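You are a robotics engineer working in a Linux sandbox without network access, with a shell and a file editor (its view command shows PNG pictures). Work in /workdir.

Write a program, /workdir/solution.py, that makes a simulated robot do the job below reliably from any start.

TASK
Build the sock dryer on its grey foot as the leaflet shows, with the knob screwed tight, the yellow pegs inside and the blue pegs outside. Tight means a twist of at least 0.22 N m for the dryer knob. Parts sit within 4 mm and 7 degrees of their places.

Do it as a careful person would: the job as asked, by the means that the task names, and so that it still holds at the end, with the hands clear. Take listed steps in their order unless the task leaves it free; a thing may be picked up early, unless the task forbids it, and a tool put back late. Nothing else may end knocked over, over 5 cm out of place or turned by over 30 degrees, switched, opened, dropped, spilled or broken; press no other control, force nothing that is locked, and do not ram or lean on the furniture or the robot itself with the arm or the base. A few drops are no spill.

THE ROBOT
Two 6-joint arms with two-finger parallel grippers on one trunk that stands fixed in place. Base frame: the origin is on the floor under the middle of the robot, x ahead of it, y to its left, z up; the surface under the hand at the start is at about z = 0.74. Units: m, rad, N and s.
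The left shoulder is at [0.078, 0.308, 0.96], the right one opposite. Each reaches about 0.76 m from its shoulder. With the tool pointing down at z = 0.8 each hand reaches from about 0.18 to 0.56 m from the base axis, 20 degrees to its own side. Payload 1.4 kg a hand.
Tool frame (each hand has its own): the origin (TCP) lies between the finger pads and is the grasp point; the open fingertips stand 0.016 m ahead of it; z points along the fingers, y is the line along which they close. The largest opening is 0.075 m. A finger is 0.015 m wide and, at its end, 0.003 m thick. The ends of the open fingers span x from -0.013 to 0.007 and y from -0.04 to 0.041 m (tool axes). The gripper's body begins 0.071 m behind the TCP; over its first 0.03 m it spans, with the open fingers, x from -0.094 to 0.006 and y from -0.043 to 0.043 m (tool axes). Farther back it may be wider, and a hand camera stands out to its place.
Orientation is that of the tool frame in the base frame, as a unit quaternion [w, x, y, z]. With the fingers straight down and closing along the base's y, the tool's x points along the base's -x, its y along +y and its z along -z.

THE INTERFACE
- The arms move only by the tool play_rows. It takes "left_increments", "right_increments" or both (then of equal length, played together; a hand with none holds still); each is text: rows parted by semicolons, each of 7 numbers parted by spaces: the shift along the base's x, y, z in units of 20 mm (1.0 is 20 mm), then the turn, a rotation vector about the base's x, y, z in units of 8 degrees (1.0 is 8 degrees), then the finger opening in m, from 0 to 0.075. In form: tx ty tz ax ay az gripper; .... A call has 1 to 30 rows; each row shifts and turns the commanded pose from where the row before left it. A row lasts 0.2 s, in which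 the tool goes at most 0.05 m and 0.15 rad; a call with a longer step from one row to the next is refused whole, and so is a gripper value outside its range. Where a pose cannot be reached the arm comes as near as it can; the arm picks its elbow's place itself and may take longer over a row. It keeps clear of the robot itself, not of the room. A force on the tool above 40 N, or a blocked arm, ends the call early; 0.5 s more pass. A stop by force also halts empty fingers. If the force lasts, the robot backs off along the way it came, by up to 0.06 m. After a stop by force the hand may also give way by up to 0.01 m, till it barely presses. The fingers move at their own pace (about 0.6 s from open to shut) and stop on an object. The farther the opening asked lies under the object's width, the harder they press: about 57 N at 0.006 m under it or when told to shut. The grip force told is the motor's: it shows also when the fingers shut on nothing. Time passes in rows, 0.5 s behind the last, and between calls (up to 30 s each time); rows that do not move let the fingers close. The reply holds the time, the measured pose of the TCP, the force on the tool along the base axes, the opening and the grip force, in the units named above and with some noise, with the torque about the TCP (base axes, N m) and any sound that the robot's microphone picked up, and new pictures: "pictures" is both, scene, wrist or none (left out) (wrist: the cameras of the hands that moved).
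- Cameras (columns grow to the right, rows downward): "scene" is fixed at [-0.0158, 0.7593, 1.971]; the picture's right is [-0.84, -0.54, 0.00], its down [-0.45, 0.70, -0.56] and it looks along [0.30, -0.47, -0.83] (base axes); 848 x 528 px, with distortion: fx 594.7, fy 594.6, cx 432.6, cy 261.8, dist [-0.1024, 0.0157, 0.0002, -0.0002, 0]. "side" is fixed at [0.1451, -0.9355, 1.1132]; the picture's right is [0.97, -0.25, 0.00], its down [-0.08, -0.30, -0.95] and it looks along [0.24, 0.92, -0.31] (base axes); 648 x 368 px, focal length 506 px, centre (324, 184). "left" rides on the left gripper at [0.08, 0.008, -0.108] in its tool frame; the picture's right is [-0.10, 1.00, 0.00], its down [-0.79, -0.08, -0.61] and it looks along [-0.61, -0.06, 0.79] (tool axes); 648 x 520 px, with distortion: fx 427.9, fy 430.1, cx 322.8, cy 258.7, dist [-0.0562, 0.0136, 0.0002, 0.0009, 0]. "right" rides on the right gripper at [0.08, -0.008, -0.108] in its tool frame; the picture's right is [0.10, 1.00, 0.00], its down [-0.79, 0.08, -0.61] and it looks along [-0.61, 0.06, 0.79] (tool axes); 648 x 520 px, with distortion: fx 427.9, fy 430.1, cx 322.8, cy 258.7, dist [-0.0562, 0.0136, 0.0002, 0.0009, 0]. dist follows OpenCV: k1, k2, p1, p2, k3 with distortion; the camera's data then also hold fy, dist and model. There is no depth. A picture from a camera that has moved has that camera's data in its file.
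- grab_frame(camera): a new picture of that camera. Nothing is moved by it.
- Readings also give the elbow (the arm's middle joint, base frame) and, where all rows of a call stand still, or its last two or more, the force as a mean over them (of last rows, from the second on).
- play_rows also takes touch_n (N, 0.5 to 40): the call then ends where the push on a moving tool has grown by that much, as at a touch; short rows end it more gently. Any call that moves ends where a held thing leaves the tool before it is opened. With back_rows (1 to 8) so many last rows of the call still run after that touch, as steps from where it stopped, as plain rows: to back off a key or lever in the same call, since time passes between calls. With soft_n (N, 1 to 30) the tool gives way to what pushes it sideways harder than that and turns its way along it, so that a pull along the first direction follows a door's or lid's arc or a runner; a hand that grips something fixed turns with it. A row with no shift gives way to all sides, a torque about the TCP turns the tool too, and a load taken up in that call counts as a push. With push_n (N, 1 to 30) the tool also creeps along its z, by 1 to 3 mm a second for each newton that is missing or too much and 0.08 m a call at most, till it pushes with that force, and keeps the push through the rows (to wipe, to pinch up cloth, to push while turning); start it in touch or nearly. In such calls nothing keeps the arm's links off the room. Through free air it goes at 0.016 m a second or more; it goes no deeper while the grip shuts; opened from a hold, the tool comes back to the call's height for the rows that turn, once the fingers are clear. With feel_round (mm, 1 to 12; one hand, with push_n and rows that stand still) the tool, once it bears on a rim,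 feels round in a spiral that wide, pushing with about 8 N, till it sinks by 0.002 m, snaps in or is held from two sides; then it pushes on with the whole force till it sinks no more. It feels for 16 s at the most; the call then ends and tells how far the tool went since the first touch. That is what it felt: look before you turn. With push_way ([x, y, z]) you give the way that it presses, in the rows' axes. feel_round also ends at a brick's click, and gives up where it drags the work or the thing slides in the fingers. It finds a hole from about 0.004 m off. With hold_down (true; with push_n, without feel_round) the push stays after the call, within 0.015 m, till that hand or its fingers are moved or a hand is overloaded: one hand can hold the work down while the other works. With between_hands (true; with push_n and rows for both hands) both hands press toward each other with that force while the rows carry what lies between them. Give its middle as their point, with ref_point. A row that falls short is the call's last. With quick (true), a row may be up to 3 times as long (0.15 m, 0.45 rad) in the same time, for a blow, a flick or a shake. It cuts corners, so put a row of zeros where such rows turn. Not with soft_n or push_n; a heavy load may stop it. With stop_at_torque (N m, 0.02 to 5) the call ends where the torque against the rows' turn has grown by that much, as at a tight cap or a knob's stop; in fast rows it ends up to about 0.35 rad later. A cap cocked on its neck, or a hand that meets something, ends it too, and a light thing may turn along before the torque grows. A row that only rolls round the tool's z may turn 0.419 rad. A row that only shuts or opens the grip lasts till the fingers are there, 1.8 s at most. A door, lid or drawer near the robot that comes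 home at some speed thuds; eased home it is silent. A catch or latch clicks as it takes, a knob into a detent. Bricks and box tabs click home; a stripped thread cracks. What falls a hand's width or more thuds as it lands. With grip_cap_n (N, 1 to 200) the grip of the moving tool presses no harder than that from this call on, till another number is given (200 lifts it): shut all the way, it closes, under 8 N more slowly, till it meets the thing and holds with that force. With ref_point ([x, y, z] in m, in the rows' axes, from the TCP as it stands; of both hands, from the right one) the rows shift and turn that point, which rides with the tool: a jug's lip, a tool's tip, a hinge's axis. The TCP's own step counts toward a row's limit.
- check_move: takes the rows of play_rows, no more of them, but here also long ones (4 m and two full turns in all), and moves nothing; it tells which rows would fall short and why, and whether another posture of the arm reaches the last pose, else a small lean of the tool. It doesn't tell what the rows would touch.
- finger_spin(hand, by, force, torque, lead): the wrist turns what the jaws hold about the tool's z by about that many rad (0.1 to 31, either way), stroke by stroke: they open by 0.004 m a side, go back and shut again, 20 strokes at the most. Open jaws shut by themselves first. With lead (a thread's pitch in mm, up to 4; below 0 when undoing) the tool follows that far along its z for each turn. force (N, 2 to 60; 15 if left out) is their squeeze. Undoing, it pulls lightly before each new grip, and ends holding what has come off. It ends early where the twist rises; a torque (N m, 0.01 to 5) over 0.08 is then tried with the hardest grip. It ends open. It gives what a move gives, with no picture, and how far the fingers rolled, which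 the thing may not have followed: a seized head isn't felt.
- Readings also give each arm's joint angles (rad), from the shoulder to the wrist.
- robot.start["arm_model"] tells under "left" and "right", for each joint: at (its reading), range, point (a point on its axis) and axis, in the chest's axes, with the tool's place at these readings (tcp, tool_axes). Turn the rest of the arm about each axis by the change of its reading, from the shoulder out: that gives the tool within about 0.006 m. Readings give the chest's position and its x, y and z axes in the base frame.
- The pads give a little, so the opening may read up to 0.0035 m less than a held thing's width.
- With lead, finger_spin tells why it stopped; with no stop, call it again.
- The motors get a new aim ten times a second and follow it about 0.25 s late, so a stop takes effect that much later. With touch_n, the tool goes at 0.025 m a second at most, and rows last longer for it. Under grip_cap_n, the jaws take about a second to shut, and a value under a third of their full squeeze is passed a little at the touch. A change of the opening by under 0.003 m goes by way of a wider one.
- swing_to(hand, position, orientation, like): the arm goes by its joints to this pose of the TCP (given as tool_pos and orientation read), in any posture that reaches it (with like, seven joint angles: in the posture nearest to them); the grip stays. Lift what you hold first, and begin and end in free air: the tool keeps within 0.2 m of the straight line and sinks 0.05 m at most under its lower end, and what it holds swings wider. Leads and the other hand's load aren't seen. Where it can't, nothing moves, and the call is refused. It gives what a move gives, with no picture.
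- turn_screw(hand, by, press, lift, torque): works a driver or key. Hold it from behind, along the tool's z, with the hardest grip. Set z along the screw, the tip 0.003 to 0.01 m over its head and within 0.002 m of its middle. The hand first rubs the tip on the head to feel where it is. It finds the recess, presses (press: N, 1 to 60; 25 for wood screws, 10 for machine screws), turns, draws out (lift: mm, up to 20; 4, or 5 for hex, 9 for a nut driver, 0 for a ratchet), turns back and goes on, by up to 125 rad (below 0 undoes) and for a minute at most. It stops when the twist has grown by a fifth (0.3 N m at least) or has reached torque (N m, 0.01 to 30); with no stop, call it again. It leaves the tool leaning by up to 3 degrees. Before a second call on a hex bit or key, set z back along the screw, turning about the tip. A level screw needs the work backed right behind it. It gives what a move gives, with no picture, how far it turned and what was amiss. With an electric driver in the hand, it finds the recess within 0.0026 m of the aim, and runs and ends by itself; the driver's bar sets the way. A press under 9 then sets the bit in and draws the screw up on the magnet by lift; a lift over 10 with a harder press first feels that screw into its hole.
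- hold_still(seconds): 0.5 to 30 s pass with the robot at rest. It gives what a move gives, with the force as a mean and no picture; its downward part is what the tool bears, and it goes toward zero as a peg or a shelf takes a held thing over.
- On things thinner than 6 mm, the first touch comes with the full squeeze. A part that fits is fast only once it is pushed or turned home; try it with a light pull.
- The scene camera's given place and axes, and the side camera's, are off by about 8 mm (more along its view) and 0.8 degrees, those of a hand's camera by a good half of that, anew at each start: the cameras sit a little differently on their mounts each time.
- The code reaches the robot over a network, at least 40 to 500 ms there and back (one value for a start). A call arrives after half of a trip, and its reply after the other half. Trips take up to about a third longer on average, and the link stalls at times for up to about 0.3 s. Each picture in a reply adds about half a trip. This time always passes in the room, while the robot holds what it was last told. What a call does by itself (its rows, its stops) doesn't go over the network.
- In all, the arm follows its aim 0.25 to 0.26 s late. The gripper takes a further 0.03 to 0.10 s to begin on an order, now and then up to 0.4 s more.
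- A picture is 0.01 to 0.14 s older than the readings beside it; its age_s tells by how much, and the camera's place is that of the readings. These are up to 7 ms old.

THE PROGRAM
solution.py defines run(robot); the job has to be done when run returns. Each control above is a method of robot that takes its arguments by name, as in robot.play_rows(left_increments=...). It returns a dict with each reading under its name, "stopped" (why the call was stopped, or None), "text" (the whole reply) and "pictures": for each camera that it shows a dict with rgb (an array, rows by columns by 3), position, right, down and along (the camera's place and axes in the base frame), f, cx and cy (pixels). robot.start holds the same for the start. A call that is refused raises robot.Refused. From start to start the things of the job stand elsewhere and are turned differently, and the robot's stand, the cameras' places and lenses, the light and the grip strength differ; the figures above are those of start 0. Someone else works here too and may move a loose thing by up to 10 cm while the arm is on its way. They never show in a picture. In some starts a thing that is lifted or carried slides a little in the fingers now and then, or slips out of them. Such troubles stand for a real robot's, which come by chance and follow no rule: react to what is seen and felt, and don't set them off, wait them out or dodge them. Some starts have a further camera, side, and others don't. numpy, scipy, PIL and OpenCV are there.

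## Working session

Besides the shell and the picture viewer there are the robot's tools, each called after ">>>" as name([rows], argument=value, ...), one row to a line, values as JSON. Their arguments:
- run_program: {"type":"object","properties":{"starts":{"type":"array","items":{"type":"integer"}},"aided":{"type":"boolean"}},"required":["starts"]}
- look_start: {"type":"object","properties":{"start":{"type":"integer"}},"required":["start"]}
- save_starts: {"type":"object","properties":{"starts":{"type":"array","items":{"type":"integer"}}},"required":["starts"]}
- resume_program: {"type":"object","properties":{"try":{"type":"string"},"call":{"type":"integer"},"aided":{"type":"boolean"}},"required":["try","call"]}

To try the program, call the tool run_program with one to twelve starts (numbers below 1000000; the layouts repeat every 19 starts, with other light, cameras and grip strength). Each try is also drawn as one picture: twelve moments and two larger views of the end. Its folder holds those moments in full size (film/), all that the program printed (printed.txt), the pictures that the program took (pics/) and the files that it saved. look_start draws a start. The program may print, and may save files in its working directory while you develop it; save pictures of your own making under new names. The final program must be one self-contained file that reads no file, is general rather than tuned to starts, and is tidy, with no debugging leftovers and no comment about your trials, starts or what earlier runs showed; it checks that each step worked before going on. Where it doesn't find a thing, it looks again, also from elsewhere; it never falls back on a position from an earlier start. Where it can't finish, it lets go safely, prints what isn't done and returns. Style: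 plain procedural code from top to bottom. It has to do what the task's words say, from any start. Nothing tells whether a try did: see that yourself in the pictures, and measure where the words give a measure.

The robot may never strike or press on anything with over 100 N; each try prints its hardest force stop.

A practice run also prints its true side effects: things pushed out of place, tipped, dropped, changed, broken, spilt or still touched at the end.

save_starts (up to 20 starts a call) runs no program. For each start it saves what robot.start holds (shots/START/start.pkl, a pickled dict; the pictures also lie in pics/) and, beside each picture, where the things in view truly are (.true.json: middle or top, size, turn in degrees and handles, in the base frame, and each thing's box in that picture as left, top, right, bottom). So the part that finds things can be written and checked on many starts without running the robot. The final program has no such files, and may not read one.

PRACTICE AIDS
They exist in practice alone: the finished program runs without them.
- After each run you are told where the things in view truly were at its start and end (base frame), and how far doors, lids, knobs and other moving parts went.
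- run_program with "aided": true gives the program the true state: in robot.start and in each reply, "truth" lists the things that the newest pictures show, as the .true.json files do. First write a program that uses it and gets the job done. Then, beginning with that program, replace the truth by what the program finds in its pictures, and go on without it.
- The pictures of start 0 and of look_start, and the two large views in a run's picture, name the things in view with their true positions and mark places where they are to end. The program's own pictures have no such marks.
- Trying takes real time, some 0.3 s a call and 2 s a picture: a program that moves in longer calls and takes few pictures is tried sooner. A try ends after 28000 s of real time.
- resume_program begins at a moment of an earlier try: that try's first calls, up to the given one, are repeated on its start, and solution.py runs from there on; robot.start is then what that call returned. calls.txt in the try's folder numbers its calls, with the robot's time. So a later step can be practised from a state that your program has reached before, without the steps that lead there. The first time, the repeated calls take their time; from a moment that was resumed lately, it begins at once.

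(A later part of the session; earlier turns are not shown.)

```bash
cd /workdir && ls && wc -l src/*.py && python final.py check; ls runs | tail -15
```

```text
__pycache__
a0.txt
a1.txt
build.py
cal1.pkl
cal1.py
cal1.txt
cal2.py
cal3.pkl
cal3.py
cal4.pkl
cal4.py
col1.py
core.py
core_old.py
cover.py
d1.txt
d2.txt
dev.py
dry.py
dry.txt
du.py
e1.py
e2.py
e3.py
e4.py
e5.py
e6.py
ed.py
eng.py
final.py
fr1.py
fr2.py
geo.py
kin.py
lg.py
log.txt
models.py
ov.py
p.prof
pics
runs
sheet.py
shots
solution.py
src
src_018
src_019
src_021
src_022
src_023
src_023pre
src_024
src_025
src_026
src_027
src_prewrap
start0
t1.pkl
t1.py
t10.py
t100.py
t101.py
t102.py
t103.py
t104.py
t105.py
t106.py
t107.py
t108.py
t109.py
t11.py
t12.py
t13.py
t14.pkl
t14.py
t15.py
t16.py
t17.py
t18.py
t19.py
t2.py
t20.py
t21.py
t22.py
t23.py
t24.py
t3.py
t30.py
t31.py
t32.py
t33.py
t34.py
t35.py
t36.py
t37.py
t38.py
t39.py
t4.py
t40.py
t41.py
t42.py
t43.py
t44.py
t45.py
t46.py
t5.py
t50.py
t51.py
t52.py
t53.py
t54.py
t55.py
t56.py
t57.py
t58.py
t6.py
t60.py
t61.py
t62.py
t63.py
t64.py
t65.py
t66.py
t67.py
t7.py
t70.py
t71.py
t72.py
t73.py
t74.py
t75.py
t76.py
t8.pkl
t8.py
t80.py
t81.py
t82.py
t83.py
t84.py
t85.py
t86.py
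t87.py
t9.py
t90.py
t91.py
t92.py
t93.py
t94.py
t95.py
t96.py
t97.py
t98.py
t99.py
texts.txt
tools_list.py
tx.py
util.py
v
wrap.py
x_chk.py
x_dev.py
x_drop.py
x_lab.py
x_play.py
x_survey.py
   156 src/10_geom.py
   228 src/15_models.py
   208 src/20_move.py
   260 src/30_vision.py
    86 src/35_calibrate.py
   207 src/40_room.py
   448 src/50_find.py
   265 src/60_plan.py
   823 src/70_handle.py
   344 src/80_job.py
  3025 total
3001 lines; {120: 1, 130: 0, 140: 0, 150: 0}
026_start127
026_start128
026_start129
027_start118
027_start119
027_start120
027_start121
027_start122
027_start123
027_start124
027_start125
027_start126
027_start127
027_start128
027_start129
```

```bash
cd /workdir && cat src/80_job.py
```

```text
# ---------------------------------------------------------------- making room

BEST_SITE = np.array([0.295, 0.025])
DRYER_ROOM = make_model(TEAL, [MODELS['dish']['edges'][:, :14]],
                        [(0, 0, 119, 0, 18, 33), (0, 0, 70, 0, 0, 18), (0, 0, 12, 0, 33, 232)])
DRYER_BLOCKS = np.vstack([DRYER_ROOM['blocks'], np.array([0, 0, 121, 0, 215, 225]) * MM])
SMALL = ('arm', 'hub', 'knob')


def way_gap(name, sites):
    """For each site, the gap between a thing and the foot on its way there, and between it and the dish there."""
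    foot, part = PARTS['foot']['T'][:3, 3], PARTS[name]
    ways = shift(foot + np.linspace(0, 1, 9)[:, None, None] * (sites - foot))
    gaps = gap_to(load_balls('foot', ways), part['model'], part['T'])
    way = np.where(gaps[1:].min(0) < gaps[0] - 0.001, gaps[1:].min(0), 0.05)
    balls = stuffing(DRYER_ROOM)
    return way, gap_to((sites[:, None] + balls[:, :3], balls[:, 3]), part['model'], part['T'])


def choose_site():
    """Where the dryer is built: both hands must reach its top, and the dish needs room."""
    sites = np.mgrid[0.29:0.4:0.01, -0.04:0.14:0.01, TABLE:TABLE + 0.5].reshape(3, -1).T
    costs = norm((sites[:, :2] - BEST_SITE) * [60, 30])
    for name, part in PARTS.items():
        if name != 'foot' and part['on'] is None:
            way, room = way_gap(name, sites)
            if part['kind'] in SMALL:
                costs += 0.5 * ((way < 0.012) | (room < 0.022))
            else:
                costs += 400 * np.maximum(0.012 - way, 0) + (name != 'dish') * 400 * np.maximum(0.014 - room, 0)
    return sites[costs.argmin()]


def with_dryer(site):
    return np.vstack([ROOM, DRYER_BLOCKS + [site[0], site[1], 0, 0, TABLE, TABLE]])


def within_reach(name, room):
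    costs = grips(PARTS[name]['kind'])['firm']
    return any((np.isfinite(taking_costs(hand, name, PARTS[name]['T'], costs, room=room))).sum() > 3 for hand in SIDE)


def free_spots(name, pose, turning):
    """Poses like this one on free spots of the table, well clear of the dryer and of the foot's way; the best first."""
    part, site, random = PARTS[name], STATE['site'], STATE['random']
    centres, radii = load_balls(name, pose)
    places = random.uniform([0.26, -0.48, 0], [0.55, 0.5, 0], (900, 3)) + UP * (TABLE - (centres[:, 2] - radii).min())
    centred = shift(carry(pose, part['model']['middle']) * [-1, -1, 0]) @ pose
    spots = shift(places) @ turn(2, random.normal(0, turning, len(places))) @ centred
    balls = load_balls(name, spots)
    gap = np.min([clearance(balls, [name], ROOM[1:]), gap_to(balls, DRYER_ROOM, shift(site))] +
                 [gap_to(balls, MODELS['foot'], shift(p)) for p in np.linspace(PARTS['foot']['T'][:3, 3], site, 5)], 0)
    costs = 4 * norm((places - middle_of(part))[:, :2]) + 3 * np.maximum(places[:, 0] - 0.42, 0)
    costs += 60 * (0.05 - gap) + 9 * (gap < 0.02)
    return spots[np.argsort(costs)[:min((gap > 0.02).sum(), 50)]]


def move_aside(name):
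    """Lays a small part on a free spot."""
    part, table = PARTS[name], grips(PARTS[name]['kind'])
    spots = free_spots(name, part['T'], 1.2)
    best = (np.inf, None, None, None)
    for hand in SIDE:
        costs = taking_costs(hand, name, part['T'], table['cost'] + part['failed'])
        for rank, spot in enumerate(spots):
            if costs.min() + 0.03 * rank < best[0]:
                total = taking_costs(hand, name, spot, costs, 60, with_dryer(STATE['site'])) + 0.03 * rank
                best = min(best, (total.min(), hand, total.argmin(), spot), key=lambda b: b[0])
    _, hand, number, spot = best
    if hand is None:
        raise Trouble('no way to move the ' + name)
    print('aside', name, hand, '%.1f' % _)  # DEBUG
    take_up(hand, name, number)
    put_away(hand, [spot])


def set_down(hand, spot):
    H = HANDS[hand]
    name = H['holds']
    travel(hand, shift(UP * 0.035) @ spot @ inv(H['grasp']))
    slide_to(hand, shift(UP * 0.006) @ spot @ inv(H['grasp']))
    press(hand, [shift(-UP * 0.003) @ spot @ inv(H['grasp'])], [NONE])
    let_go(hand, 'loose', back=STANDOFF)
    PARTS[name]['failed'] = 0
    note(name, spot, [])
    locate(take_picture(hand), name)


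def put_away(hand, wanted=()):
    """Lays down what a hand holds: where it is wanted, or in a pose in which it rests, or else as low as it can."""
    H = HANDS[hand]
    name, part = H['holds'], PARTS[H['holds']]
    rests = rests_of(part['kind'])[::2]
    anyhow = [pointing(NONE, 0, lean * DEG) @ turn(0, roll * DEG) @ H['grasp'] for lean in range(-30, 76, 15)
              for roll in (-40, 0, 40)]
    for given, poses in ((wanted, []), ([T for on, T, _ in part['homes'] if on is None], rests), ([], anyhow)):
        spots = np.array([*given, *[T for pose in poses for T in free_spots(name, pose, 3)], EYE])
        at, middles = spots @ inv(H['grasp']), carry(spots, part['model']['middle'])
        costs = 4 * norm(middles - middle_of(part)) + 150 * (middles[:, 2] - TABLE) * (poses is anyhow)
        costs = np.where(clearance(load_balls(name, spots), [name]) > -0.004, costs, np.inf)
        keys = np.stack([at, at @ shift(-UP * STANDOFF), shift(UP * 0.04) @ at], 1)
        costs = stance_costs(hand, keys, np.full(len(at), H['held_width'] + 0.01), costs, [name], least=0)
        if np.isfinite(costs.min()):
            return set_down(hand, spots[costs.argmin()])
    raise Trouble('no place to lay the %s down' % name)


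def slide_foot(site):
    """The foot is too heavy to lift; it is drawn over the table by its boss, and turned square to the robot."""
    table, start = grips('foot'), PARTS['foot']['T']
    goal = shift(site) @ turn(2, heading(start) - wrap(heading(start), np.pi / 2))
    best = (np.inf, None, None)
    for hand in SIDE:
        costs = table['cost'] + table['placing'] + 0.2 * (hand == 'right') + PARTS['foot']['failed']
        for share in (0, 0.5, 1):
            costs = taking_costs(hand, 'foot', blend(start, goal, share), costs, 600)
        best = min(best, (costs.min(), hand, costs.argmin()), key=lambda b: b[0])
    _, hand, number = best
    if hand is None:
        raise Trouble('cannot reach the foot')
    if gap_to_other_hand(hand, gripper_balls(goal @ table['pose'][number], OPEN)) < 0.05:
        park(OTHER[hand])
    take(hand, 'foot', number)
    target = goal @ inv(HANDS[hand]['grasp'])
    upright, lead = tool(hand), lead_for(hand, UP * 6.0, middle_of(PARTS['foot']))
    for _ in range(40):
        now = error_about(upright[:3, 3], tool(hand), upright) * [1, 1, 0, 0, 0, 1]
        miss = error_about(upright[:3, 3], target, upright) * [1, 1, 0, 0, 0, 1] - now
        if norm(miss[:3]) < 0.0055 and abs(miss[5]) < 3 * DEG or norm(STATE['reply'][hand + '_ft_force']) > 26:
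            break
        share = min(1, 0.016 / (norm(miss[:3]) + 1e-9), 0.2 / (abs(miss[5]) + 1e-9))
        step = shift(upright[:3, 3]) @ delta(now + share * miss) @ shift(-upright[:3, 3]) @ upright
        aims = np.linspace(HANDS[hand]['q'], joints_for(hand, step), 4)[[1, 2, 3, 3]] + lead
        if send({hand: links(hand, aims)[3]}):
            break
        lead = aims[-1] - HANDS[hand]['q']
    let_go(hand, 'loose', back=STANDOFF)
    T = PARTS['foot']['T']
    note('foot', shift([*T[:2, 3], TABLE]) @ turn(2, heading(T)), [])
    set_opening(hand, OPEN)
    locate(look(hand), 'foot')


def make_room():
    """One move toward a clear site with the foot on it."""
    if holder():
        return put_away(holder())
    if missing():
        look_for_lost()
    if 'foot' not in PARTS:
        raise Trouble('cannot find the foot')
    site, foot = STATE.setdefault('site', choose_site()), PARTS['foot']['T']
    placed = norm(foot[:3, 3] - site) < 0.012 and abs(wrap(heading(foot), np.pi / 2)) < 7 * DEG
    small = [name for name, part in PARTS.items() if part['kind'] in SMALL]
    for name in small:
        way, room = way_gap(name, (foot[:3, 3] if placed else site)[None])
        if way[0] < 0.012 or room[0] < (0.012 if placed else 0.022):
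            return move_aside(name)
    if not placed:
        return slide_foot(site)
    for name in small:
        if not PARTS[name].get('reach_checked'):
            PARTS[name]['reach_checked'] = True
            if not within_reach(name, with_dryer(site)) and within_reach(name, ROOM):
                return move_aside(name)
    STATE['room_made'] = True


# ---------------------------------------------------------------- the job

ORDER = ('dish', 'post', 'hub', 'arm', 'knob', 'yellow', 'blue')


def holder():
    return next((hand for hand in SIDE if HANDS[hand]['holds']), None)


def fetch(kind):
    """Takes up the part of this kind that is easiest to fit."""
    loose = [name for name in names_of(kind) if PARTS[name]['state'] == 'loose']
    if not loose:
        look_for_lost()
        raise Trouble('no %s at hand' % kind)
    goals = goals_for(kind)
    cost, hand, number, _, name = min([(*plan_direct(name, goals), name) for name in loose], key=lambda p: p[0])
    for other in loose if cost > 3.5 else []:
        plans = (cost, hand, number, name), (*plan_hand_over(other, goals), other)
        cost, hand, number, name = min(plans, key=lambda p: p[0])
        if np.isfinite(cost):
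            break
    if hand is None:
        return move_aside(loose[STATE['random'].integers(len(loose))])
    print('take', name, hand, '%.1f' % cost)  # DEBUG
    take_up(hand, name, number)


def check_seat(pic, name):
    """Makes sure by sight that a part which has been let go sits in its place."""
    part = PARTS[name]
    height = lowest_seen(pic, name, SEATED[part['kind']])
    if np.isinf(height):
        part['state'] = 'loose'
        find_dryer()
        lose(name)
        look_for_lost()
        raise Trouble('the %s was not seen in its place' % name)
    if height > SEATED[part['kind']]:
        part.update(state='loose', T=part['T'] @ shift(UP * height))
        raise Trouble('the %s is not home' % name)


def fit_one(kind):
    """Fits one more part of this kind, going on from whatever a hand holds."""
    if holder() and PARTS[HANDS[holder()]['holds']]['kind'] != kind:
        return put_away(holder())
    if not holder():
        return fetch(kind)
    hand = holder()
    place = choose_place(hand)
    if place is None:
        hand = hand_over(hand, goals_for(kind))
        place = choose_place(hand)
    if place is None:
        raise Trouble('cannot reach the place of the ' + kind)
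    on, seat = place
    name = HANDS[hand]['holds']
    put_in(hand, on, seat)
    PARTS[name]['place'] = place
    let_go(hand, 'fitted', on)
    set_pose(name, PARTS[on]['T'] @ seat)
    check_seat(take_picture(hand), name)


def inspect():
    """A last look at the finished dryer; a peg that has left its place is fitted again."""
    pic = find_dryer()
    for name in fitted('yellow') + fitted('blue'):
        check_seat(pic, name)
    for hand in SIDE:
        park(hand)
    STATE['inspected'] = True


# ---------------------------------------------------------------- when something goes wrong

def back_off(hand):
    """Draws a hand out of a tight place: up or back, or sideways if only the robot is near."""
    H = HANDS[hand]
    place, H['place'] = H['place'], None
    if H['holds'] and place:
        draw_out(hand, *place)
    if not H['holds'] and H['opening'] == 0 and H['width'] > 0.004:
        relax(hand, H['width'] + 0.01)
    for _ in range(4):
        if travel_gap(hand, H['q']) < 0.006:
            now = tool(hand)
            ways = [UP * 0.025] + [-0.03 * now[:3, 2]] * (not H['holds'])
            if clearance(present_balls(hand, H['q']), room=ROOM[:1]) > 0.006 and not HANDS[OTHER[hand]]['holds']:
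                ways += list(0.025 * turns(8)[:, :3, 0])
            q = joints_for(hand, shift(np.array(ways)[:, None] * [[0.3], [0.6], [1]]) @ now)
            gaps = np.where(slack(q).min(1) > 0, travel_gap(hand, np.nan_to_num(q)).mean(1), -1)
            if gaps.max() > travel_gap(hand, H['q']) - 0.001:
                slide_to(hand, shift(ways[gaps.argmax()]) @ now, 0.008, free=False)


def recover(troubles):
    """After a trouble: the hands back off, what is lost is looked for, and a grip that keeps failing is given up."""
    slipped = [H for hand, H in HANDS.items() if has_slipped(hand)]
    for H in slipped:
        lose(H['holds'])
        H['holds'] = None
    for hand in sorted(SIDE, key=lambda h: bool(HANDS[h]['holds'])):
        back_off(hand)
    if slipped:
        look_for_lost()
    for hand in free_hands() if troubles > 1 else []:
        park(hand)
    if holder() and troubles % 4 == 0:
        put_away(holder())


def attempt_to(action, *arguments, tries=1):
    """Runs an action till it goes through; tells whether it did."""
    for _ in range(tries):
        try:
            action(*arguments)
            return True
        except Exception as trouble:
            print('trying again:', trouble)
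            if not isinstance(trouble, Trouble): print(traceback.format_exc())  # DEBUG
    return False


def lower_and_open(hand):
    """The last resort for a held thing: it goes straight down till it touches something, and is let go there."""
    fall = (load_balls(HANDS[hand]['holds'], PARTS[HANDS[hand]['holds']]['T'])[0][:, 2] - TABLE).min()
    follow({hand: straight(hand, shift(-UP * fall) @ tool(hand))[1:]}, free=False, touch_n=6)
    let_go(hand, 'loose')


def withdraw():
    """Leaves both hands empty and clear of everything."""
    attempt_to(recover, 1, tries=2)
    for hand in SIDE:
        if HANDS[hand]['holds']:
            attempt_to(lambda: HANDS[hand]['holds'] and put_away(hand), tries=3) or attempt_to(lower_and_open, hand)
    for hand in [*SIDE, *SIDE]:
        attempt_to(park, hand)


# ---------------------------------------------------------------- the whole job

def open_steps():
    """The steps of the leaflet that are still open, in their order: name, function, arguments."""
    steps = [] if STATE.get('room_made') else [('the foot', make_room)]
    for kind in ORDER:
        steps += [('%s %d' % (kind, k + 1), fit_one, kind) for k in range(len(fitted(kind)), WANTED[kind])]
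        if kind == 'knob' and 'twist' not in PARTS.get('knob', {}):
            steps.append(('tightening the knob', tighten))
    return steps + ([] if STATE.get('inspected') else [('the last look', inspect)])


def build():
    """Works on the open steps in their order, till none is left or one of them keeps failing."""
    rounds, troubles = {}, {}
    while open_steps():
        name, *step = open_steps()[0]
        rounds[name] = rounds.get(name, 0) + 1
        if rounds[name] > 48 or troubles.get(name, 0) > 19:
            return
        if not attempt_to(*step):
            troubles[name] = troubles.get(name, 0) + 1
            attempt_to(recover, troubles[name], tries=3)


def run(robot):
    set_up(robot)
    if attempt_to(survey, robot):
        build()
    withdraw()
    left = [step[0] for step in open_steps()]
    print('Not done: ' + ', '.join(left) if left else 'The sock dryer is built.')
```

```bash
cd /workdir && python final.py && cp solution.py solution_027_final.py && grep -n "" runs/027_start122/log.txt | cut -c1-220 | sed -n 1,140p
```

```text
3001 lines; {120: 1, 130: 0, 140: 0, 150: 0}
1:== step the foot call 15 pics 12 cpu 46
2:aside arm2 right 0.6
3:aside arm3 left 0.9
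4:== step dish 1 call 79 pics 20 cpu 56
5:take dish left 0.3
6:
7:  peck dish l [-0.5 -0.1 36.6]    [ 0.4 -0.7 34. ] [-0.  0.  4.]
8:  draw dish l [ 0.4 -5.  37.1]    [-1.   7.7 28.3] [ 1. -3.  2.]    [-1.9  4.  17.6] [ 1. -1.  2.]
9:  push    [-0.4  1.6 15.5] [ 2. -2. 14.]
10:  sway 3    [-0.8  3.3 15.4] [ 2. -2.  7.]  SLID dish [ -2.  -0.  -1.  -0. -19.  -0.] 86
11:    align l 86 43 n14   home [-0.2 -1.5 19.4]
12:
13:  sway 3    [-2.5  4.1 24.1] [ 2. -1.  8.]  SLID dish [  0.   0.   0.  -0. -14.  -0.] 90
14:    align l 90 35 n14   home [-3.   2.1 26.3]
15:
16:  sway 4trying again: out of reach
17:  @113
18:
19:  outtrying again: out of reach
20:  @113
21:trying again: no way to hand the dish over
22:  @124
23:take dish left 0.3
24:
25:  peck dish l [-0.  -0.2 37.1]    [-0.2 -0.3 34.1] [-1.  0.  4.]
26:  draw dish l [-0.7 -5.4 37.1]    [-1.7 10.2 29.7] [ 1. -3.  0.]    [-2.   6.5 19.1] [ 3. -2.  0.]
27:  push    [-1.3  2.3 15.1] [ 2. -2. 14.]
28:  sway 3    [-1.6  3.9 15.1] [ 2. -3.  7.]  SLID dish [ -1.  -0.   0.  -0. -19.  -0.] 86
29:    align l 86 51 n17   home [-1.3  0.8 17.9]
30:
31:  sway 3    [-1.5  4.3 24.3] [0. 2. 8.]  SLID dish [  1.   0.   1.   0. -15.   0.] 90
32:    align l 90 36 n13   home [-2.2  2.2 26.4]
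33:
34:  sway 4trying again: out of reach
35:  @151
36:
37:  outtrying again: out of reach
38:  @151
39:trying again: no way to hand the dish over
40:  @161
41:take dish left 0.3
42:
43:  peck dish l [ 0.5  0.1 36.2]    [ 0.1 -0.4 34.2] [ 1. -1.  6.]
44:  draw dish l [-0.9 -0.2 37.8]    [-0.6  2.4 34.1] [ 0. -2.  3.]    [-2.3 -1.1 23.8] [ 0. -1.  5.]
45:  push    [ 0.2  0.9 16.8] [ 0.  2. 18.]
46:  sway 3    [-0.2  1.2 17.3] [ 3. -1. 11.]  SLID dish [ -1.  -0.   1.  -0. -19.  -0.] 87
47:    align l 87 37 n12   home [-0.2 -2.4 19.8]
48:
49:  sway 3    [ 0.6  1.9 26.9] [ 3. -2. 11.]  SLID dish [  0.   0.   1.   0. -14.   0.] 90
50:    align l 90 48 n20   home [-0.1 -0.1 28.3]
51:
52:  sway 4trying again: out of reach
53:  @194
54:
55:  outtrying again: out of reach
56:  @194
57:trying again: the dish is not where it was
58:  @208
59:take dish left 0.3
60:
61:  peck dish l [ 0.5 -0.  36.3]    [ 0.4 -0.4 35.3] [0. 1. 4.]
62:  draw dish l [ 1.2 -1.  40.3]    [ 1.8  0.7 35.9] [ 1. -3.  6.]    [-0.  -3.3 26.2] [2. 0. 6.]
63:  push    [ 1.4 -0.2 17.1] [ 1.  3. 16.]
64:  sway 3    [ 0.5  0.8 17.5] [ 2. -2. 11.]  SLID dish [ -0.   0.   1.   0. -20.   0.] 92
65:    align l 92 36 n12   home [ 0.5 -2.8 20.4]
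66:
67:  sway 3    [ 0.5  2.5 26.4] [ 3. -1. 10.]  SLID dish [  1.   0.  -0.   0. -13.   0.] 87
68:    align l 87 39 n14   home [ 0.   0.  28.6]
69:
70:  sway 4trying again: out of reach
71:  @240
72:
73:  outtrying again: out of reach
74:  @240
75:trying again: no way to hand the dish over
76:  @251
77:take dish left 0.3
78:
79:  peck dish l [ 0.3 -0.3 36.6]    [ 0.2 -0.4 33.2] [-2. -0.  4.]
80:  draw dish l [-0.4 -3.4 35.1]    [ 1.2  4.4 30.4] [ 2. -3.  0.]    [ 0.5  0.5 20.4] [ 1. -1.  0.]
81:  push    [-0.   0.8 16.1] [ 0.  1. 14.]
82:  sway 3    [-0.4  2.6 15.9] [ 2. -3.  7.]  SLID dish [ -0.  -0.   1.  -0. -19.  -0.] 84
83:    align l 84 42 n14   home [-0.1 -1.  18.8]
84:
85:  sway 3    [-0.2  3.8 23.7] [ 2. -2.  7.]  SLID dish [  1.   0.   0.   0. -15.   0.] 89
86:    align l 89 47 n16   home [-0.4  1.2 25.7]
87:
88:  sway 4trying again: out of reach
89:  @278
90:
91:  outtrying again: out of reach
92:  @278
93:trying again: no way to hand the dish over
94:  @288
95:take dish left 0.3
96:
97:  peck dish l [ 0.4 -0.  36.2]    [ 0.2 -1.1 34.8] [ 1. -0.  5.]
98:  draw dish l [-1.  -1.2 39.6]    [-0.   2.  34.4] [-2. -0.  7.]    [-1.3 -2.  23.6] [ 1. -1.  5.]
99:  push    [ 0.7  1.  16.2] [-0.  1. 18.]
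100:  sway 3    [ 0.3  1.4 16.5] [ 2. -0. 11.]  SLID dish [ -1.  -0.   1.   0. -20.   0.] 87
101:    align l 87 42 n14   home [ 0.3 -2.5 19.3]
102:
103:  sway 3    [ 0.2  2.4 25.1] [ 2. -2.  9.]  SLID dish [  0.   0.   0.  -0. -14.  -0.] 88
104:    align l 88 60 n26 [-0.1  1.1  0.2 -0.  -0.  -0. ]
105:  home [-0.2 -1.  27. ]
106:
107:  sway 4trying again: out of reach
108:  @319
109:
110:  outtrying again: out of reach
111:  @319
112:trying again: the dish is not where it was
113:  @332
114:take dish left 0.3
115:
116:  peck dish l [-0.1 -0.5 35.4]    [ 0.5 -0.2 31.1] [-1.  2.  2.]
117:  draw dish l [ 1.3 -3.4 35.5]    [ 1.4  3.4 29. ] [ 1. -2.  1.]    [-0.3 -1.1 19.6] [ 2. -1.  2.]
118:  push    [-0.1 -0.2 15.8] [ 3.  1. 12.]
119:  sway 3    [ 0.1  2.4 16.3] [ 3. -3.  8.]  SLID dish [ -0.  -0.   1.   0. -20.   0.] 87
120:    align l 87 37 n12   home [ 0.5 -0.9 19.3]
121:
122:  sway 3    [-0.8  3.3 25.9] [ 3. -2.  8.]  SLID dish [  0.   0.   1.   0. -13.   0.] 87
123:    align l 87 38 n12   home [-0.8  1.3 27.9]
124:
125:  sway 4trying again: out of reach
126:  @363
127:
128:  outtrying again: out of reach
129:  @363
130:trying again: no way to hand the dish over
131:  @373
132:take dish left 0.3
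133:
134:  peck dish l [ 0.1  0.1 36. ]    [ 0.2 -0.1 33.9] [-0. -0.  4.]
135:  draw dish l [ 2.2 -8.5 37.1]    [ 2.6 -5.7 34.9] [ 1. -5.  5.]    [ 1.5 -9.1 26.9] [ 1. -1.  7.]
136:  push    [ 1.1 -2.  17.7] [-0.  4. 16.]
137:  sway 3    [ 0.7 -0.8 18.4] [ 2. -2. 10.]  SLID dish [ -0.   0.   1.   0. -20.   0.] 92
138:    align l 92 37 n12   home [ 0.8 -4.8 20.9]
139:
140:  sway 3    [ 0.8  1.4 27.5] [ 3. -2.  8.]  SLID dish [  0.   0.   1.  -0. -13.  -0.] 89
```

```bash
cd /workdir && cat src/60_plan.py
```

```text
# ---------------------------------------------------------------- choosing grips

STANDOFF = 0.045
FINGER_GAP = 0.006
HOVER = 0.016
STROKE = 110 * DEG
LINE_OF_SIGHT = np.linspace([0.08, 0, -0.107], [0, 0, STANDOFF], 8)
AWKWARD = 5.0   # the cost of a grip across the corners; it only serves to move a thing to a better spot


def grips_about(centre, closing, width, depths, cost=0.0, placing=True, step=10):
    """Grips from all round one closing line, as rows: tool pose in the part's frame, width, cost, fit for placing."""
    y = np.array(closing, float)
    down = unit(y * y[2] - UP) if abs(y[2]) < 0.99 else np.array([0, 1.0, 0])
    rows = []
    for angle in np.arange(0, 360, step) * DEG:
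        z = np.cos(angle) * down + np.sin(angle) * np.cross(down, y)
        rows += [(frame(np.cross(y, z), y, z, (centre - depth * z) * MM), width * MM, cost + 0.04 * depth, placing)
                 for depth in depths]
    return rows


def low_grips(kind, rests, spots):
    """Grips from all sides for a lying thing, the fingertips just above the floor. Only square ones are firm."""
    pad = np.mgrid[-5:6:5, -37:38, 8:15:3].reshape(3, -1).T * MM
    rows = []
    for rest, spot, yaw, lean in itertools.product(rests, spots, range(0, 360, 15), (-30, 0, 25, 40, 50)):
        T = pointing(carry(rest, spot * MM) * [1, 1, 0], yaw * DEG, lean * DEG) @ shift(-UP * 0.01)
        centres, radii = gripper_balls(T, 0)
        T = inv(rest) @ shift(UP * (0.0028 - (centres[:, 2] - radii)[FINGER_SIDES != 0].min())) @ T
        across = pad[block_distance(MODELS[kind]['blocks'], carry(T, pad)) < 0, 1]
        if len(across) > 30 and np.ptp(across) < 0.064:
            cost = AWKWARD + 30 * np.ptp(across) if yaw % 180 else 0.8
            rows.append((T @ shift(0, (across.min() + across.max()) / 2, 0), np.ptp(across) + 0.002, cost, False))
    return rows


def list_grips(kind):
    X, Y = np.eye(3)[:2]
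    all_round = turns(24)[:, :3, 0]
    if kind == 'foot':
        return [g for y in all_round for g in grips_about(UP * 35, y, 34, [7])]
    if kind == 'dish':
        return [g for y in all_round for g in grips_about(UP * 16, y, 46.3, [7])]
    if kind == 'knob':
        return [g for y in all_round for g in grips_about(UP * 9, y, 40, [11.5, 13])]
    if kind == 'hub':
        return ([g for y in all_round for g in grips_about(UP * 12, y, 56, [7, 12])] +
                [g for x in all_round[3::6] for s in (1, -1)
                 for g in grips_about(UP * 11 + 20 * x, s * UP, 22, [9], 1, False, 15)])
    if kind == 'post':
        return [g for y in (X, Y, -X, -Y) for z, cost in ((166, 0), (150, 0.3), (105, 0.5), (50, 0.8))
                for g in grips_about(UP * z, y, 16, [4, 11], cost, step=6)]
    if kind == 'arm':
        return ([g for x in (14, 24, 34, 47, 64, 85) for s in (1, -1)
                 for g in grips_about(X * x + UP * 5, s * Y, 18, [6, 10, 13], 0.012 * abs(x - 26))] +
                [g for x, cost in ((14, 0.1), (25, 0), (64, 0), (96, 0.4)) for s in (1, -1)
                 for g in grips_about(X * x + UP * 5, s * UP, 10, [9.5, 13], cost, False)] +
                [g for x in (14, 26, 64, 97) for s in (1, -1) for roll in (-77, -66, -46, -35, -20, 20, 35, 46, 66, 77)
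                 for g in grips_about(X * x + UP * 5, s * turn(0, roll * DEG)[:3, 1], 19.5 if abs(roll) < 50 else 14,
                                      [8, 11] if abs(roll) < 50 else [12, 16], AWKWARD, False, 15)] +
                low_grips(kind, np.array(rests_of(kind))[[0, 2, 4, 8]], [X * x + UP * 5 for x in (28, 62, 94)]))
    return ([g for z in (7, 8.5, 10) for s in (1, -1)
             for g in grips_about(UP * z, s * X, 22, [10, 13], 0.15 * (z - 7), step=5)] +
            [g for z in (7, 8.5) for s in (1, -1) for g in grips_about(UP * z, s * Y, 14, [10, 13], 0.15 * (z - 7))] +
            [g for y, width in ((X, 15.5), (-X, 15.5), (Y, 9), (-Y, 9)) for z in (-8, -30)
             for g in grips_about(UP * z, y, width - (z < -20) * abs(y[0]) * 2.5, [8, 13], 0.6, False, 15)] +
            low_grips(kind, rests_of(kind)[::2], [UP * z for z in (6, -8, -24, -38)]))


# For each kind: how deep it goes into its place, the point that goes in first, and the tool's best lean for that.
FITS = dict(foot=(0, (0, 0, 0), 0), dish=(0.0335, (0, 0, 0), 5), post=(0.036, (0, 0, 0), 12),
            hub=(0.041, (0, 0, 0), 15),
            arm=(0.02, (0, 0, -0.02), 15), knob=(0.009, (0, 0, 0), 20),
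            yellow=(0.052, (0, 0, -0.052), 25), blue=(0.052, (0, 0, -0.052), 25))


def grips(kind):
    """The grips that leave the fingers clear of the part itself."""
    model = MODELS[kind]
    if 'grips' not in model:
        poses, widths, costs, placing = (np.array(values) for values in zip(*list_grips(kind)))
        clear = np.min([gap_to(gripper_balls(poses @ shift(-UP * back), widths + 2 * FINGER_GAP), model, EYE)
                        for back in (0, 0.02, STANDOFF)], 0) > 0.0018
        lean = np.arctan2(-poses[:, 2, 0], -poses[:, 2, 2]) / DEG
        placing &= (lean > -25) & (lean < 66)
        extra = np.where(placing, 0.5 * ((lean - FITS[kind][2]) / 25) ** 2, np.inf)
        model['grips'] = dict(pose=poses[clear], width=widths[clear], cost=costs[clear], placing=extra[clear],
                              firm=np.where(costs < AWKWARD, costs, np.inf)[clear])
    return model['grips']


def reach_cost(hand, poses):
    """poses: for each choice, the key poses of the tool. Gives the cost of reaching them, and the joint angles."""
    q = joints_for(hand, poses, 2)
    room = slack(q).min(-1)
    return np.where(room > 0.05, 4 * np.maximum(0.3 - room, 0), np.inf), q


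def stance_costs(hand, poses, openings, costs, ignore, count=300, least=0.0018, room=ROOM):
    """Adds the costs of reach and of tight room to the cheapest choices; all others become infinite."""
    total = np.full(len(poses), np.inf)
    some = np.nonzero(np.isfinite(costs))[0]
    reach, q = reach_cost(hand, poses[some])
    order = np.argsort(costs[some] + reach)[:np.isfinite(reach).sum()]
    for first in range(0, len(order), count):
        k = order[first:first + count]
        gap = clearance(arm_balls(hand, q[k], poses[some[k]], openings[some[k], None]), ignore, room).min(1)
        total[some[k]] = np.where(gap > least, costs[some[k]] + reach[k] + 60 * np.maximum(0.006 - gap, 0), np.inf)
        if np.isfinite(total).sum() > count / 3:
            break
    return total


def lifted(name, on, at):
    """The tool poses at which a thing gripped at these is free: out of its hole, or off the table
    and from under the plate or the dryer's arms."""
    if on:
        return shift(UP * (0.055 if name in ('post', 'hub') else 0.066)) @ at
    if fitted('arm') and level_at(at[..., :3, 3].reshape(-1, 3).mean(0)) > TABLE:
        return shift(UP * 0.018) @ at @ shift(-UP * 0.03)
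    return shift(np.clip(0.225 - at[..., 0, 3], 0, 0.06), 0, 0.04) @ at if name != 'foot' else at


def taking_costs(hand, name, T, costs, count=300, room=ROOM):
    """The cost of each grip for taking a thing up from the pose T, or setting it down there."""
    table = grips(PARTS[name]['kind'])
    at = T @ table['pose']
    keys = np.stack([at, at @ shift(-UP * 0.02), at @ shift(-UP * STANDOFF), lifted(name, PARTS[name]['on'], at)], 1)
    behind_plate = block_distance(np.array([PLATE]) * MM, carry(keys, LINE_OF_SIGHT)).min((1, 2)) < 0.006
    costs = np.where(at[:, 2, 2] < -0.2, costs + 0.5 * (1 + at[:, 2, 2]) + 1.5 * behind_plate, np.inf)
    return stance_costs(hand, keys, table['width'] + 2 * FINGER_GAP, costs, [name], count, room=room)


def placing_costs(hand, name, poses, widths, costs, goals, count=300, least=0.0018):
    """The cost of each grip (rows) for fitting the thing at each goal (columns)."""
    at = (np.array(goals)[None] @ poses[:, None]).reshape(-1, 4, 4)
    over = shift(UP * (FITS[PARTS[name]['kind']][0] + HOVER)) @ at
    keys = [at, at @ shift(-UP * 0.035), over]
    if PARTS[name]['kind'] == 'knob':
        keys += [goals[0] @ turn(2, -angle) @ inv(goals[0]) @ at for angle in (STROKE / 2, STROKE)]
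    widths, costs = np.repeat(widths + 0.008, len(goals)), np.repeat(costs, len(goals))
    total = stance_costs(hand, np.stack(keys, 1), widths, costs, [name], count, least)
    return total.reshape(len(poses), len(goals))


def plan_direct(name, goals, T=None):
    """The best way to take a thing and fit it with one grip: cost, hand, the grip's number, the goal's number."""
    table, T = grips(PARTS[name]['kind']), PARTS[name]['T'] if T is None else T
    best = (np.inf, None, None, None)
    for hand in SIDE:
        costs = taking_costs(hand, name, T, table['cost'] + table['placing'] + PARTS[name]['failed'], 600)
        some = np.argsort(costs)[:min(np.isfinite(costs).sum(), 4000 // len(goals))]
        if len(some):
            total = placing_costs(hand, name, table['pose'][some], table['width'][some], costs[some], goals)
            k, goal = np.unravel_index(total.argmin(), total.shape)
            best = min(best, (total.min(), hand, some[k], goal), key=lambda b: b[0])
    return best


def spread_choice(costs, poses, count):
    """Cheap grips that differ from each other."""
    chosen, apart = [], np.full(len(poses), 1.5)
    for _ in range(min(count, np.isfinite(costs).sum())):
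        chosen.append(np.where(apart > 0, costs - 1.2 * apart, np.inf).argmin())
        apart = np.minimum(apart, (np.abs(poses - poses[chosen[-1]])[:, :3] @ [0.5, 0.5, 0.5, 20]).max(1))
    return np.array(chosen, int)


def judge_meetings(name, holds, T):
    """The cost of meeting with the thing at each pose T, and how near each comes to being possible.
    holds gives each hand's grip."""
    keys = {hand: (T @ grip)[:, None] @ shift(-UP * np.array([[0], [STANDOFF]])) for hand, grip in holds.items()}
    reach = {hand: reach_cost(hand, keys[hand]) for hand in SIDE}
    ease = np.min([np.minimum(slack(reach[hand][1]).min(1) - 0.05, 0.1 - keys[hand][:, 0, 2, 2]) for hand in SIDE]
                  + [5 * (T[:, 2, 3] - 0.83)], 0)
    costs = sum(cost for cost, _ in reach.values()) + 2 * (T[:, 2, 3] - 0.83)
    some = np.argsort(np.where(ease > 0, costs, 99 - ease))[:min((ease > -1).sum(), 80)]
    balls = [arm_balls(hand, reach[hand][1][some], keys[hand][some], 0.04) for hand in SIDE]
    wrists = [(centres[:, 0, ABOVE_GRIPPER], radii[ABOVE_GRIPPER]) for centres, radii in balls]
    gap = np.min([clearance(b, [name]).min(1) for b in balls]
                 + [clearance(load_balls(name, T[some]), [name]), gap_between(*wrists) + 0.01], 0)
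    ease = np.minimum(ease[some], 8 * (gap - 0.025))
    return T[some], np.where(ease > 0, costs[some], np.inf), ease


def plan_meeting(name, giver, held, held_width, takes, take_costs, tries=3):
    """Where the other hand can take a thing over: cost, the taker's grip number, the thing's pose."""
    table, random = grips(PARTS[name]['kind']), STATE['random']
    backs = shift(-UP * np.array([[0], [0.02], [STANDOFF]]))
    giving = gripper_balls(held @ backs, held_width + 2 * FINGER_GAP)
    taking = gripper_balls(table['pose'][takes, None] @ backs, table['width'][takes, None] + 2 * FINGER_GAP)
    gaps = np.minimum(gap_between(taking, (giving[0][0], giving[1])).min(1),
                      gap_between((taking[0][:, :1], taking[1]), giving).min(1))
    costs = np.where(gaps > 0.012, take_costs + 25 * np.maximum(0.03 - gaps, 0), np.inf)
    best = (np.inf, None, None)
    for k in spread_choice(costs, table['pose'][takes], tries):
        holds = {giver: held, OTHER[giver]: table['pose'][takes[k]]}
        yaw, roll = random.uniform(-np.pi, np.pi, (2, 1500))
        T = pointing(NONE, yaw, random.uniform(0, 1.5, 1500)) @ turn(2, roll) @ inv(held)
        T = shift(random.uniform([0.26, -0.22, 0.83], [0.5, 0.25, 1.05], (1500, 3))) @ T
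        for spread in (1, 0.5, 0.25):
            T, total, ease = judge_meetings(name, holds, T)
            best = min([best, *zip(costs[k] + total, [takes[k]] * len(T), T)], key=lambda b: b[0])
            if np.isfinite(total).sum() > 8 or len(T) == 0:
                break
            T = np.repeat(T[np.argsort(-ease)[:12]], 25, 0)
            a, b, c = random.normal(0, 0.2 * spread, (3, len(T)))
            T = T @ shift(random.normal(0, 0.03 * spread, (len(T), 3))) @ turn(0, a) @ turn(1, b) @ turn(2, c)
    return best


def takers(hand, name, goals):
    """Grips with which a hand could fit the thing, and their costs."""
    table = grips(PARTS[name]['kind'])
    some = np.nonzero(np.isfinite(table['placing']))[0]
    costs = placing_costs(hand, name, table['pose'][some], table['width'][some],
                          (table['cost'] + table['placing'])[some],
                          goals[::1 + len(goals) // 9], 1800).min(1)
    chosen = spread_choice(costs, table['pose'][some], 120)
    return some[chosen], costs[chosen]


def plan_hand_over(name, goals):
    """The best way to take a thing with one hand and fit it with the other: cost, the first hand, its grip's number."""
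    table = grips(PARTS[name]['kind'])
    best = (np.inf, None, None)
    for giver in SIDE:
        costs = taking_costs(giver, name, PARTS[name]['T'], table['firm'] + PARTS[name]['failed'], 1500)
        gives = spread_choice(costs, table['pose'], 14)
        takes, take_costs = takers(OTHER[giver], name, goals) if len(gives) else ([], [])
        for k in gives if len(takes) else []:
            if costs[k] + take_costs.min() < best[0]:
                meeting = plan_meeting(name, giver, table['pose'][k], table['width'][k], takes, take_costs)
                best = min(best, (costs[k] + meeting[0], giver, k), key=lambda b: b[0])
    return best


# ---------------------------------------------------------------- where the parts belong

SOCKET_FLOOR = 0.016


def places_for(kind):
    """The free places for a part of this kind, as (thing it goes on, its pose in that thing's frame)."""
    if kind == 'dish':
        return [('foot', shift(UP * 0.0185) @ T) for T in turns(24)]
    if kind == 'post':
        return [('foot', shift(UP * SOCKET_FLOOR) @ T) for T in turns(4)]
    if kind == 'hub':
        return [('post', shift(UP * 0.177) @ T) for T in turns(4)]
    if kind == 'knob':
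        return [('hub', shift(UP * 0.032) @ T) for T in turns(24)]
    if kind == 'arm':
        places = [('hub', T @ shift([0.0181, 0, 0.022])) for T in turns(4)]
    else:
        places = [(arm, shift([SLOTS[kind == 'blue'], 0, 0.01]) @ T) for arm in fitted('arm') for T in turns(2)]
    filled = [PARTS[name]['T'][:3, 3] for name in fitted(kind)]
    return [(on, seat) for on, seat in places if all(norm((PARTS[on]['T'] @ seat)[:3, 3] - p) > 0.015 for p in filled)]


def goals_for(kind):
    return [PARTS[on]['T'] @ seat for on, seat in places_for(kind)]
```

```bash
cd /workdir && ls runs/027_start122 runs/027_start122/film | head -60; sed -n 1,110p runs/027_start122/calls.txt | cut -c1-150
```

```text
runs/027_start122:
calls.txt
cp15.pkl
cp79.pkl
f0000.pkl
f0002.pkl
f0003.pkl
f0005.pkl
f0006.pkl
f0008.pkl
f0009.pkl
f0011.pkl
f0012.pkl
f0014.pkl
f0015.pkl
f0019.pkl
f0025.pkl
f0032.pkl
f0035.pkl
f0040.pkl
f0047.pkl
f0051.pkl
f0079.pkl
f0082.pkl
f0091.pkl
f0093.pkl
f0110.pkl
f0113.pkl
f0124.pkl
f0128.pkl
f0133.pkl
f0135.pkl
f0148.pkl
f0151.pkl
f0161.pkl
f0165.pkl
f0173.pkl
f0175.pkl
f0191.pkl
f0194.pkl
f0205.pkl
f0208.pkl
f0212.pkl
f0220.pkl
f0222.pkl
f0237.pkl
f0240.pkl
f0251.pkl
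f0255.pkl
f0260.pkl
f0262.pkl
f0275.pkl
f0278.pkl
f0288.pkl
f0292.pkl
f0298.pkl
f0300.pkl
f0316.pkl
f0319.pkl
f0329.pkl
1 4.0 s play_rows
2 4.3 s grab_frame
3 4.8 s grab_frame
4 8.0 s play_rows
5 8.4 s grab_frame
6 8.8 s grab_frame
7 11.0 s play_rows
8 11.4 s grab_frame
9 11.9 s grab_frame
10 14.9 s play_rows
11 15.2 s grab_frame
12 15.7 s grab_frame
13 19.3 s play_rows
14 19.6 s grab_frame
15 20.1 s grab_frame
16 51.7 s play_rows
17 58.6 s play_rows
18 59.6 s play_rows
19 59.9 s grab_frame
20 62.8 s play_rows
21 64.1 s play_rows
22 65.9 s play_rows
23 67.1 s play_rows
24 69.5 s play_rows
25 69.9 s grab_frame
26 74.2 s play_rows
27 76.0 s play_rows
28 77.9 s play_rows
29 79.0 s play_rows
30 80.2 s play_rows
31 82.4 s play_rows
32 82.8 s grab_frame
33 85.5 s play_rows
34 92.1 s play_rows
35 92.4 s grab_frame
36 94.6 s play_rows
37 96.4 s play_rows
38 97.6 s play_rows
39 99.8 s play_rows
40 100.2 s grab_frame
41 107.2 s play_rows
42 109.0 s play_rows
43 110.9 s play_rows
44 111.9 s play_rows
45 113.1 s play_rows
46 115.3 s play_rows
47 115.7 s grab_frame
48 122.4 s play_rows
49 129.4 s play_rows
50 130.7 s play_rows
51 131.0 s grab_frame
52 133.2 s play_rows
53 134.4 s play_rows
54 135.7 s play_rows
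55 137.5 s play_rows
56 138.8 s play_rows
57 140.0 s play_rows
58 141.2 s play_rows
59 142.9 s play_rows
60 144.6 s play_rows
61 146.2 s play_rows
62 147.8 s play_rows
63 149.4 s play_rows
64 151.1 s play_rows
65 152.7 s play_rows
66 154.3 s play_rows
67 155.9 s play_rows
68 157.6 s play_rows
69 159.2 s play_rows
70 160.8 s play_rows
71 162.4 s play_rows
72 164.0 s play_rows
73 165.7 s play_rows
74 167.3 s play_rows
75 168.3 s play_rows
76 169.6 s play_rows
77 171.8 s play_rows
78 173.0 s play_rows
79 173.3 s grab_frame
80 177.3 s play_rows
81 181.9 s play_rows
82 182.3 s grab_frame
83 184.4 s play_rows
84 185.7 s play_rows
85 187.3 s play_rows
86 188.5 s play_rows
87 189.7 s play_rows
88 190.9 s play_rows
89 192.7 s play_rows
90 194.9 s play_rows
91 195.2 s grab_frame
92 200.2 s play_rows
93 200.5 s grab_frame
94 203.3 s play_rows
95 204.5 s play_rows
96 205.7 s play_rows
97 206.9 s play_rows
98 208.1 s play_rows
99 210.0 s play_rows
100 211.6 s play_rows
101 213.0 s play_rows
102 214.3 s play_rows
103 215.5 s play_rows
104 216.7 s play_rows
105 219.9 s play_rows
106 221.8 s play_rows
107 223.8 s play_rows
108 229.8 s play_rows
109 230.9 s play_rows
110 231.2 s grab_frame
```

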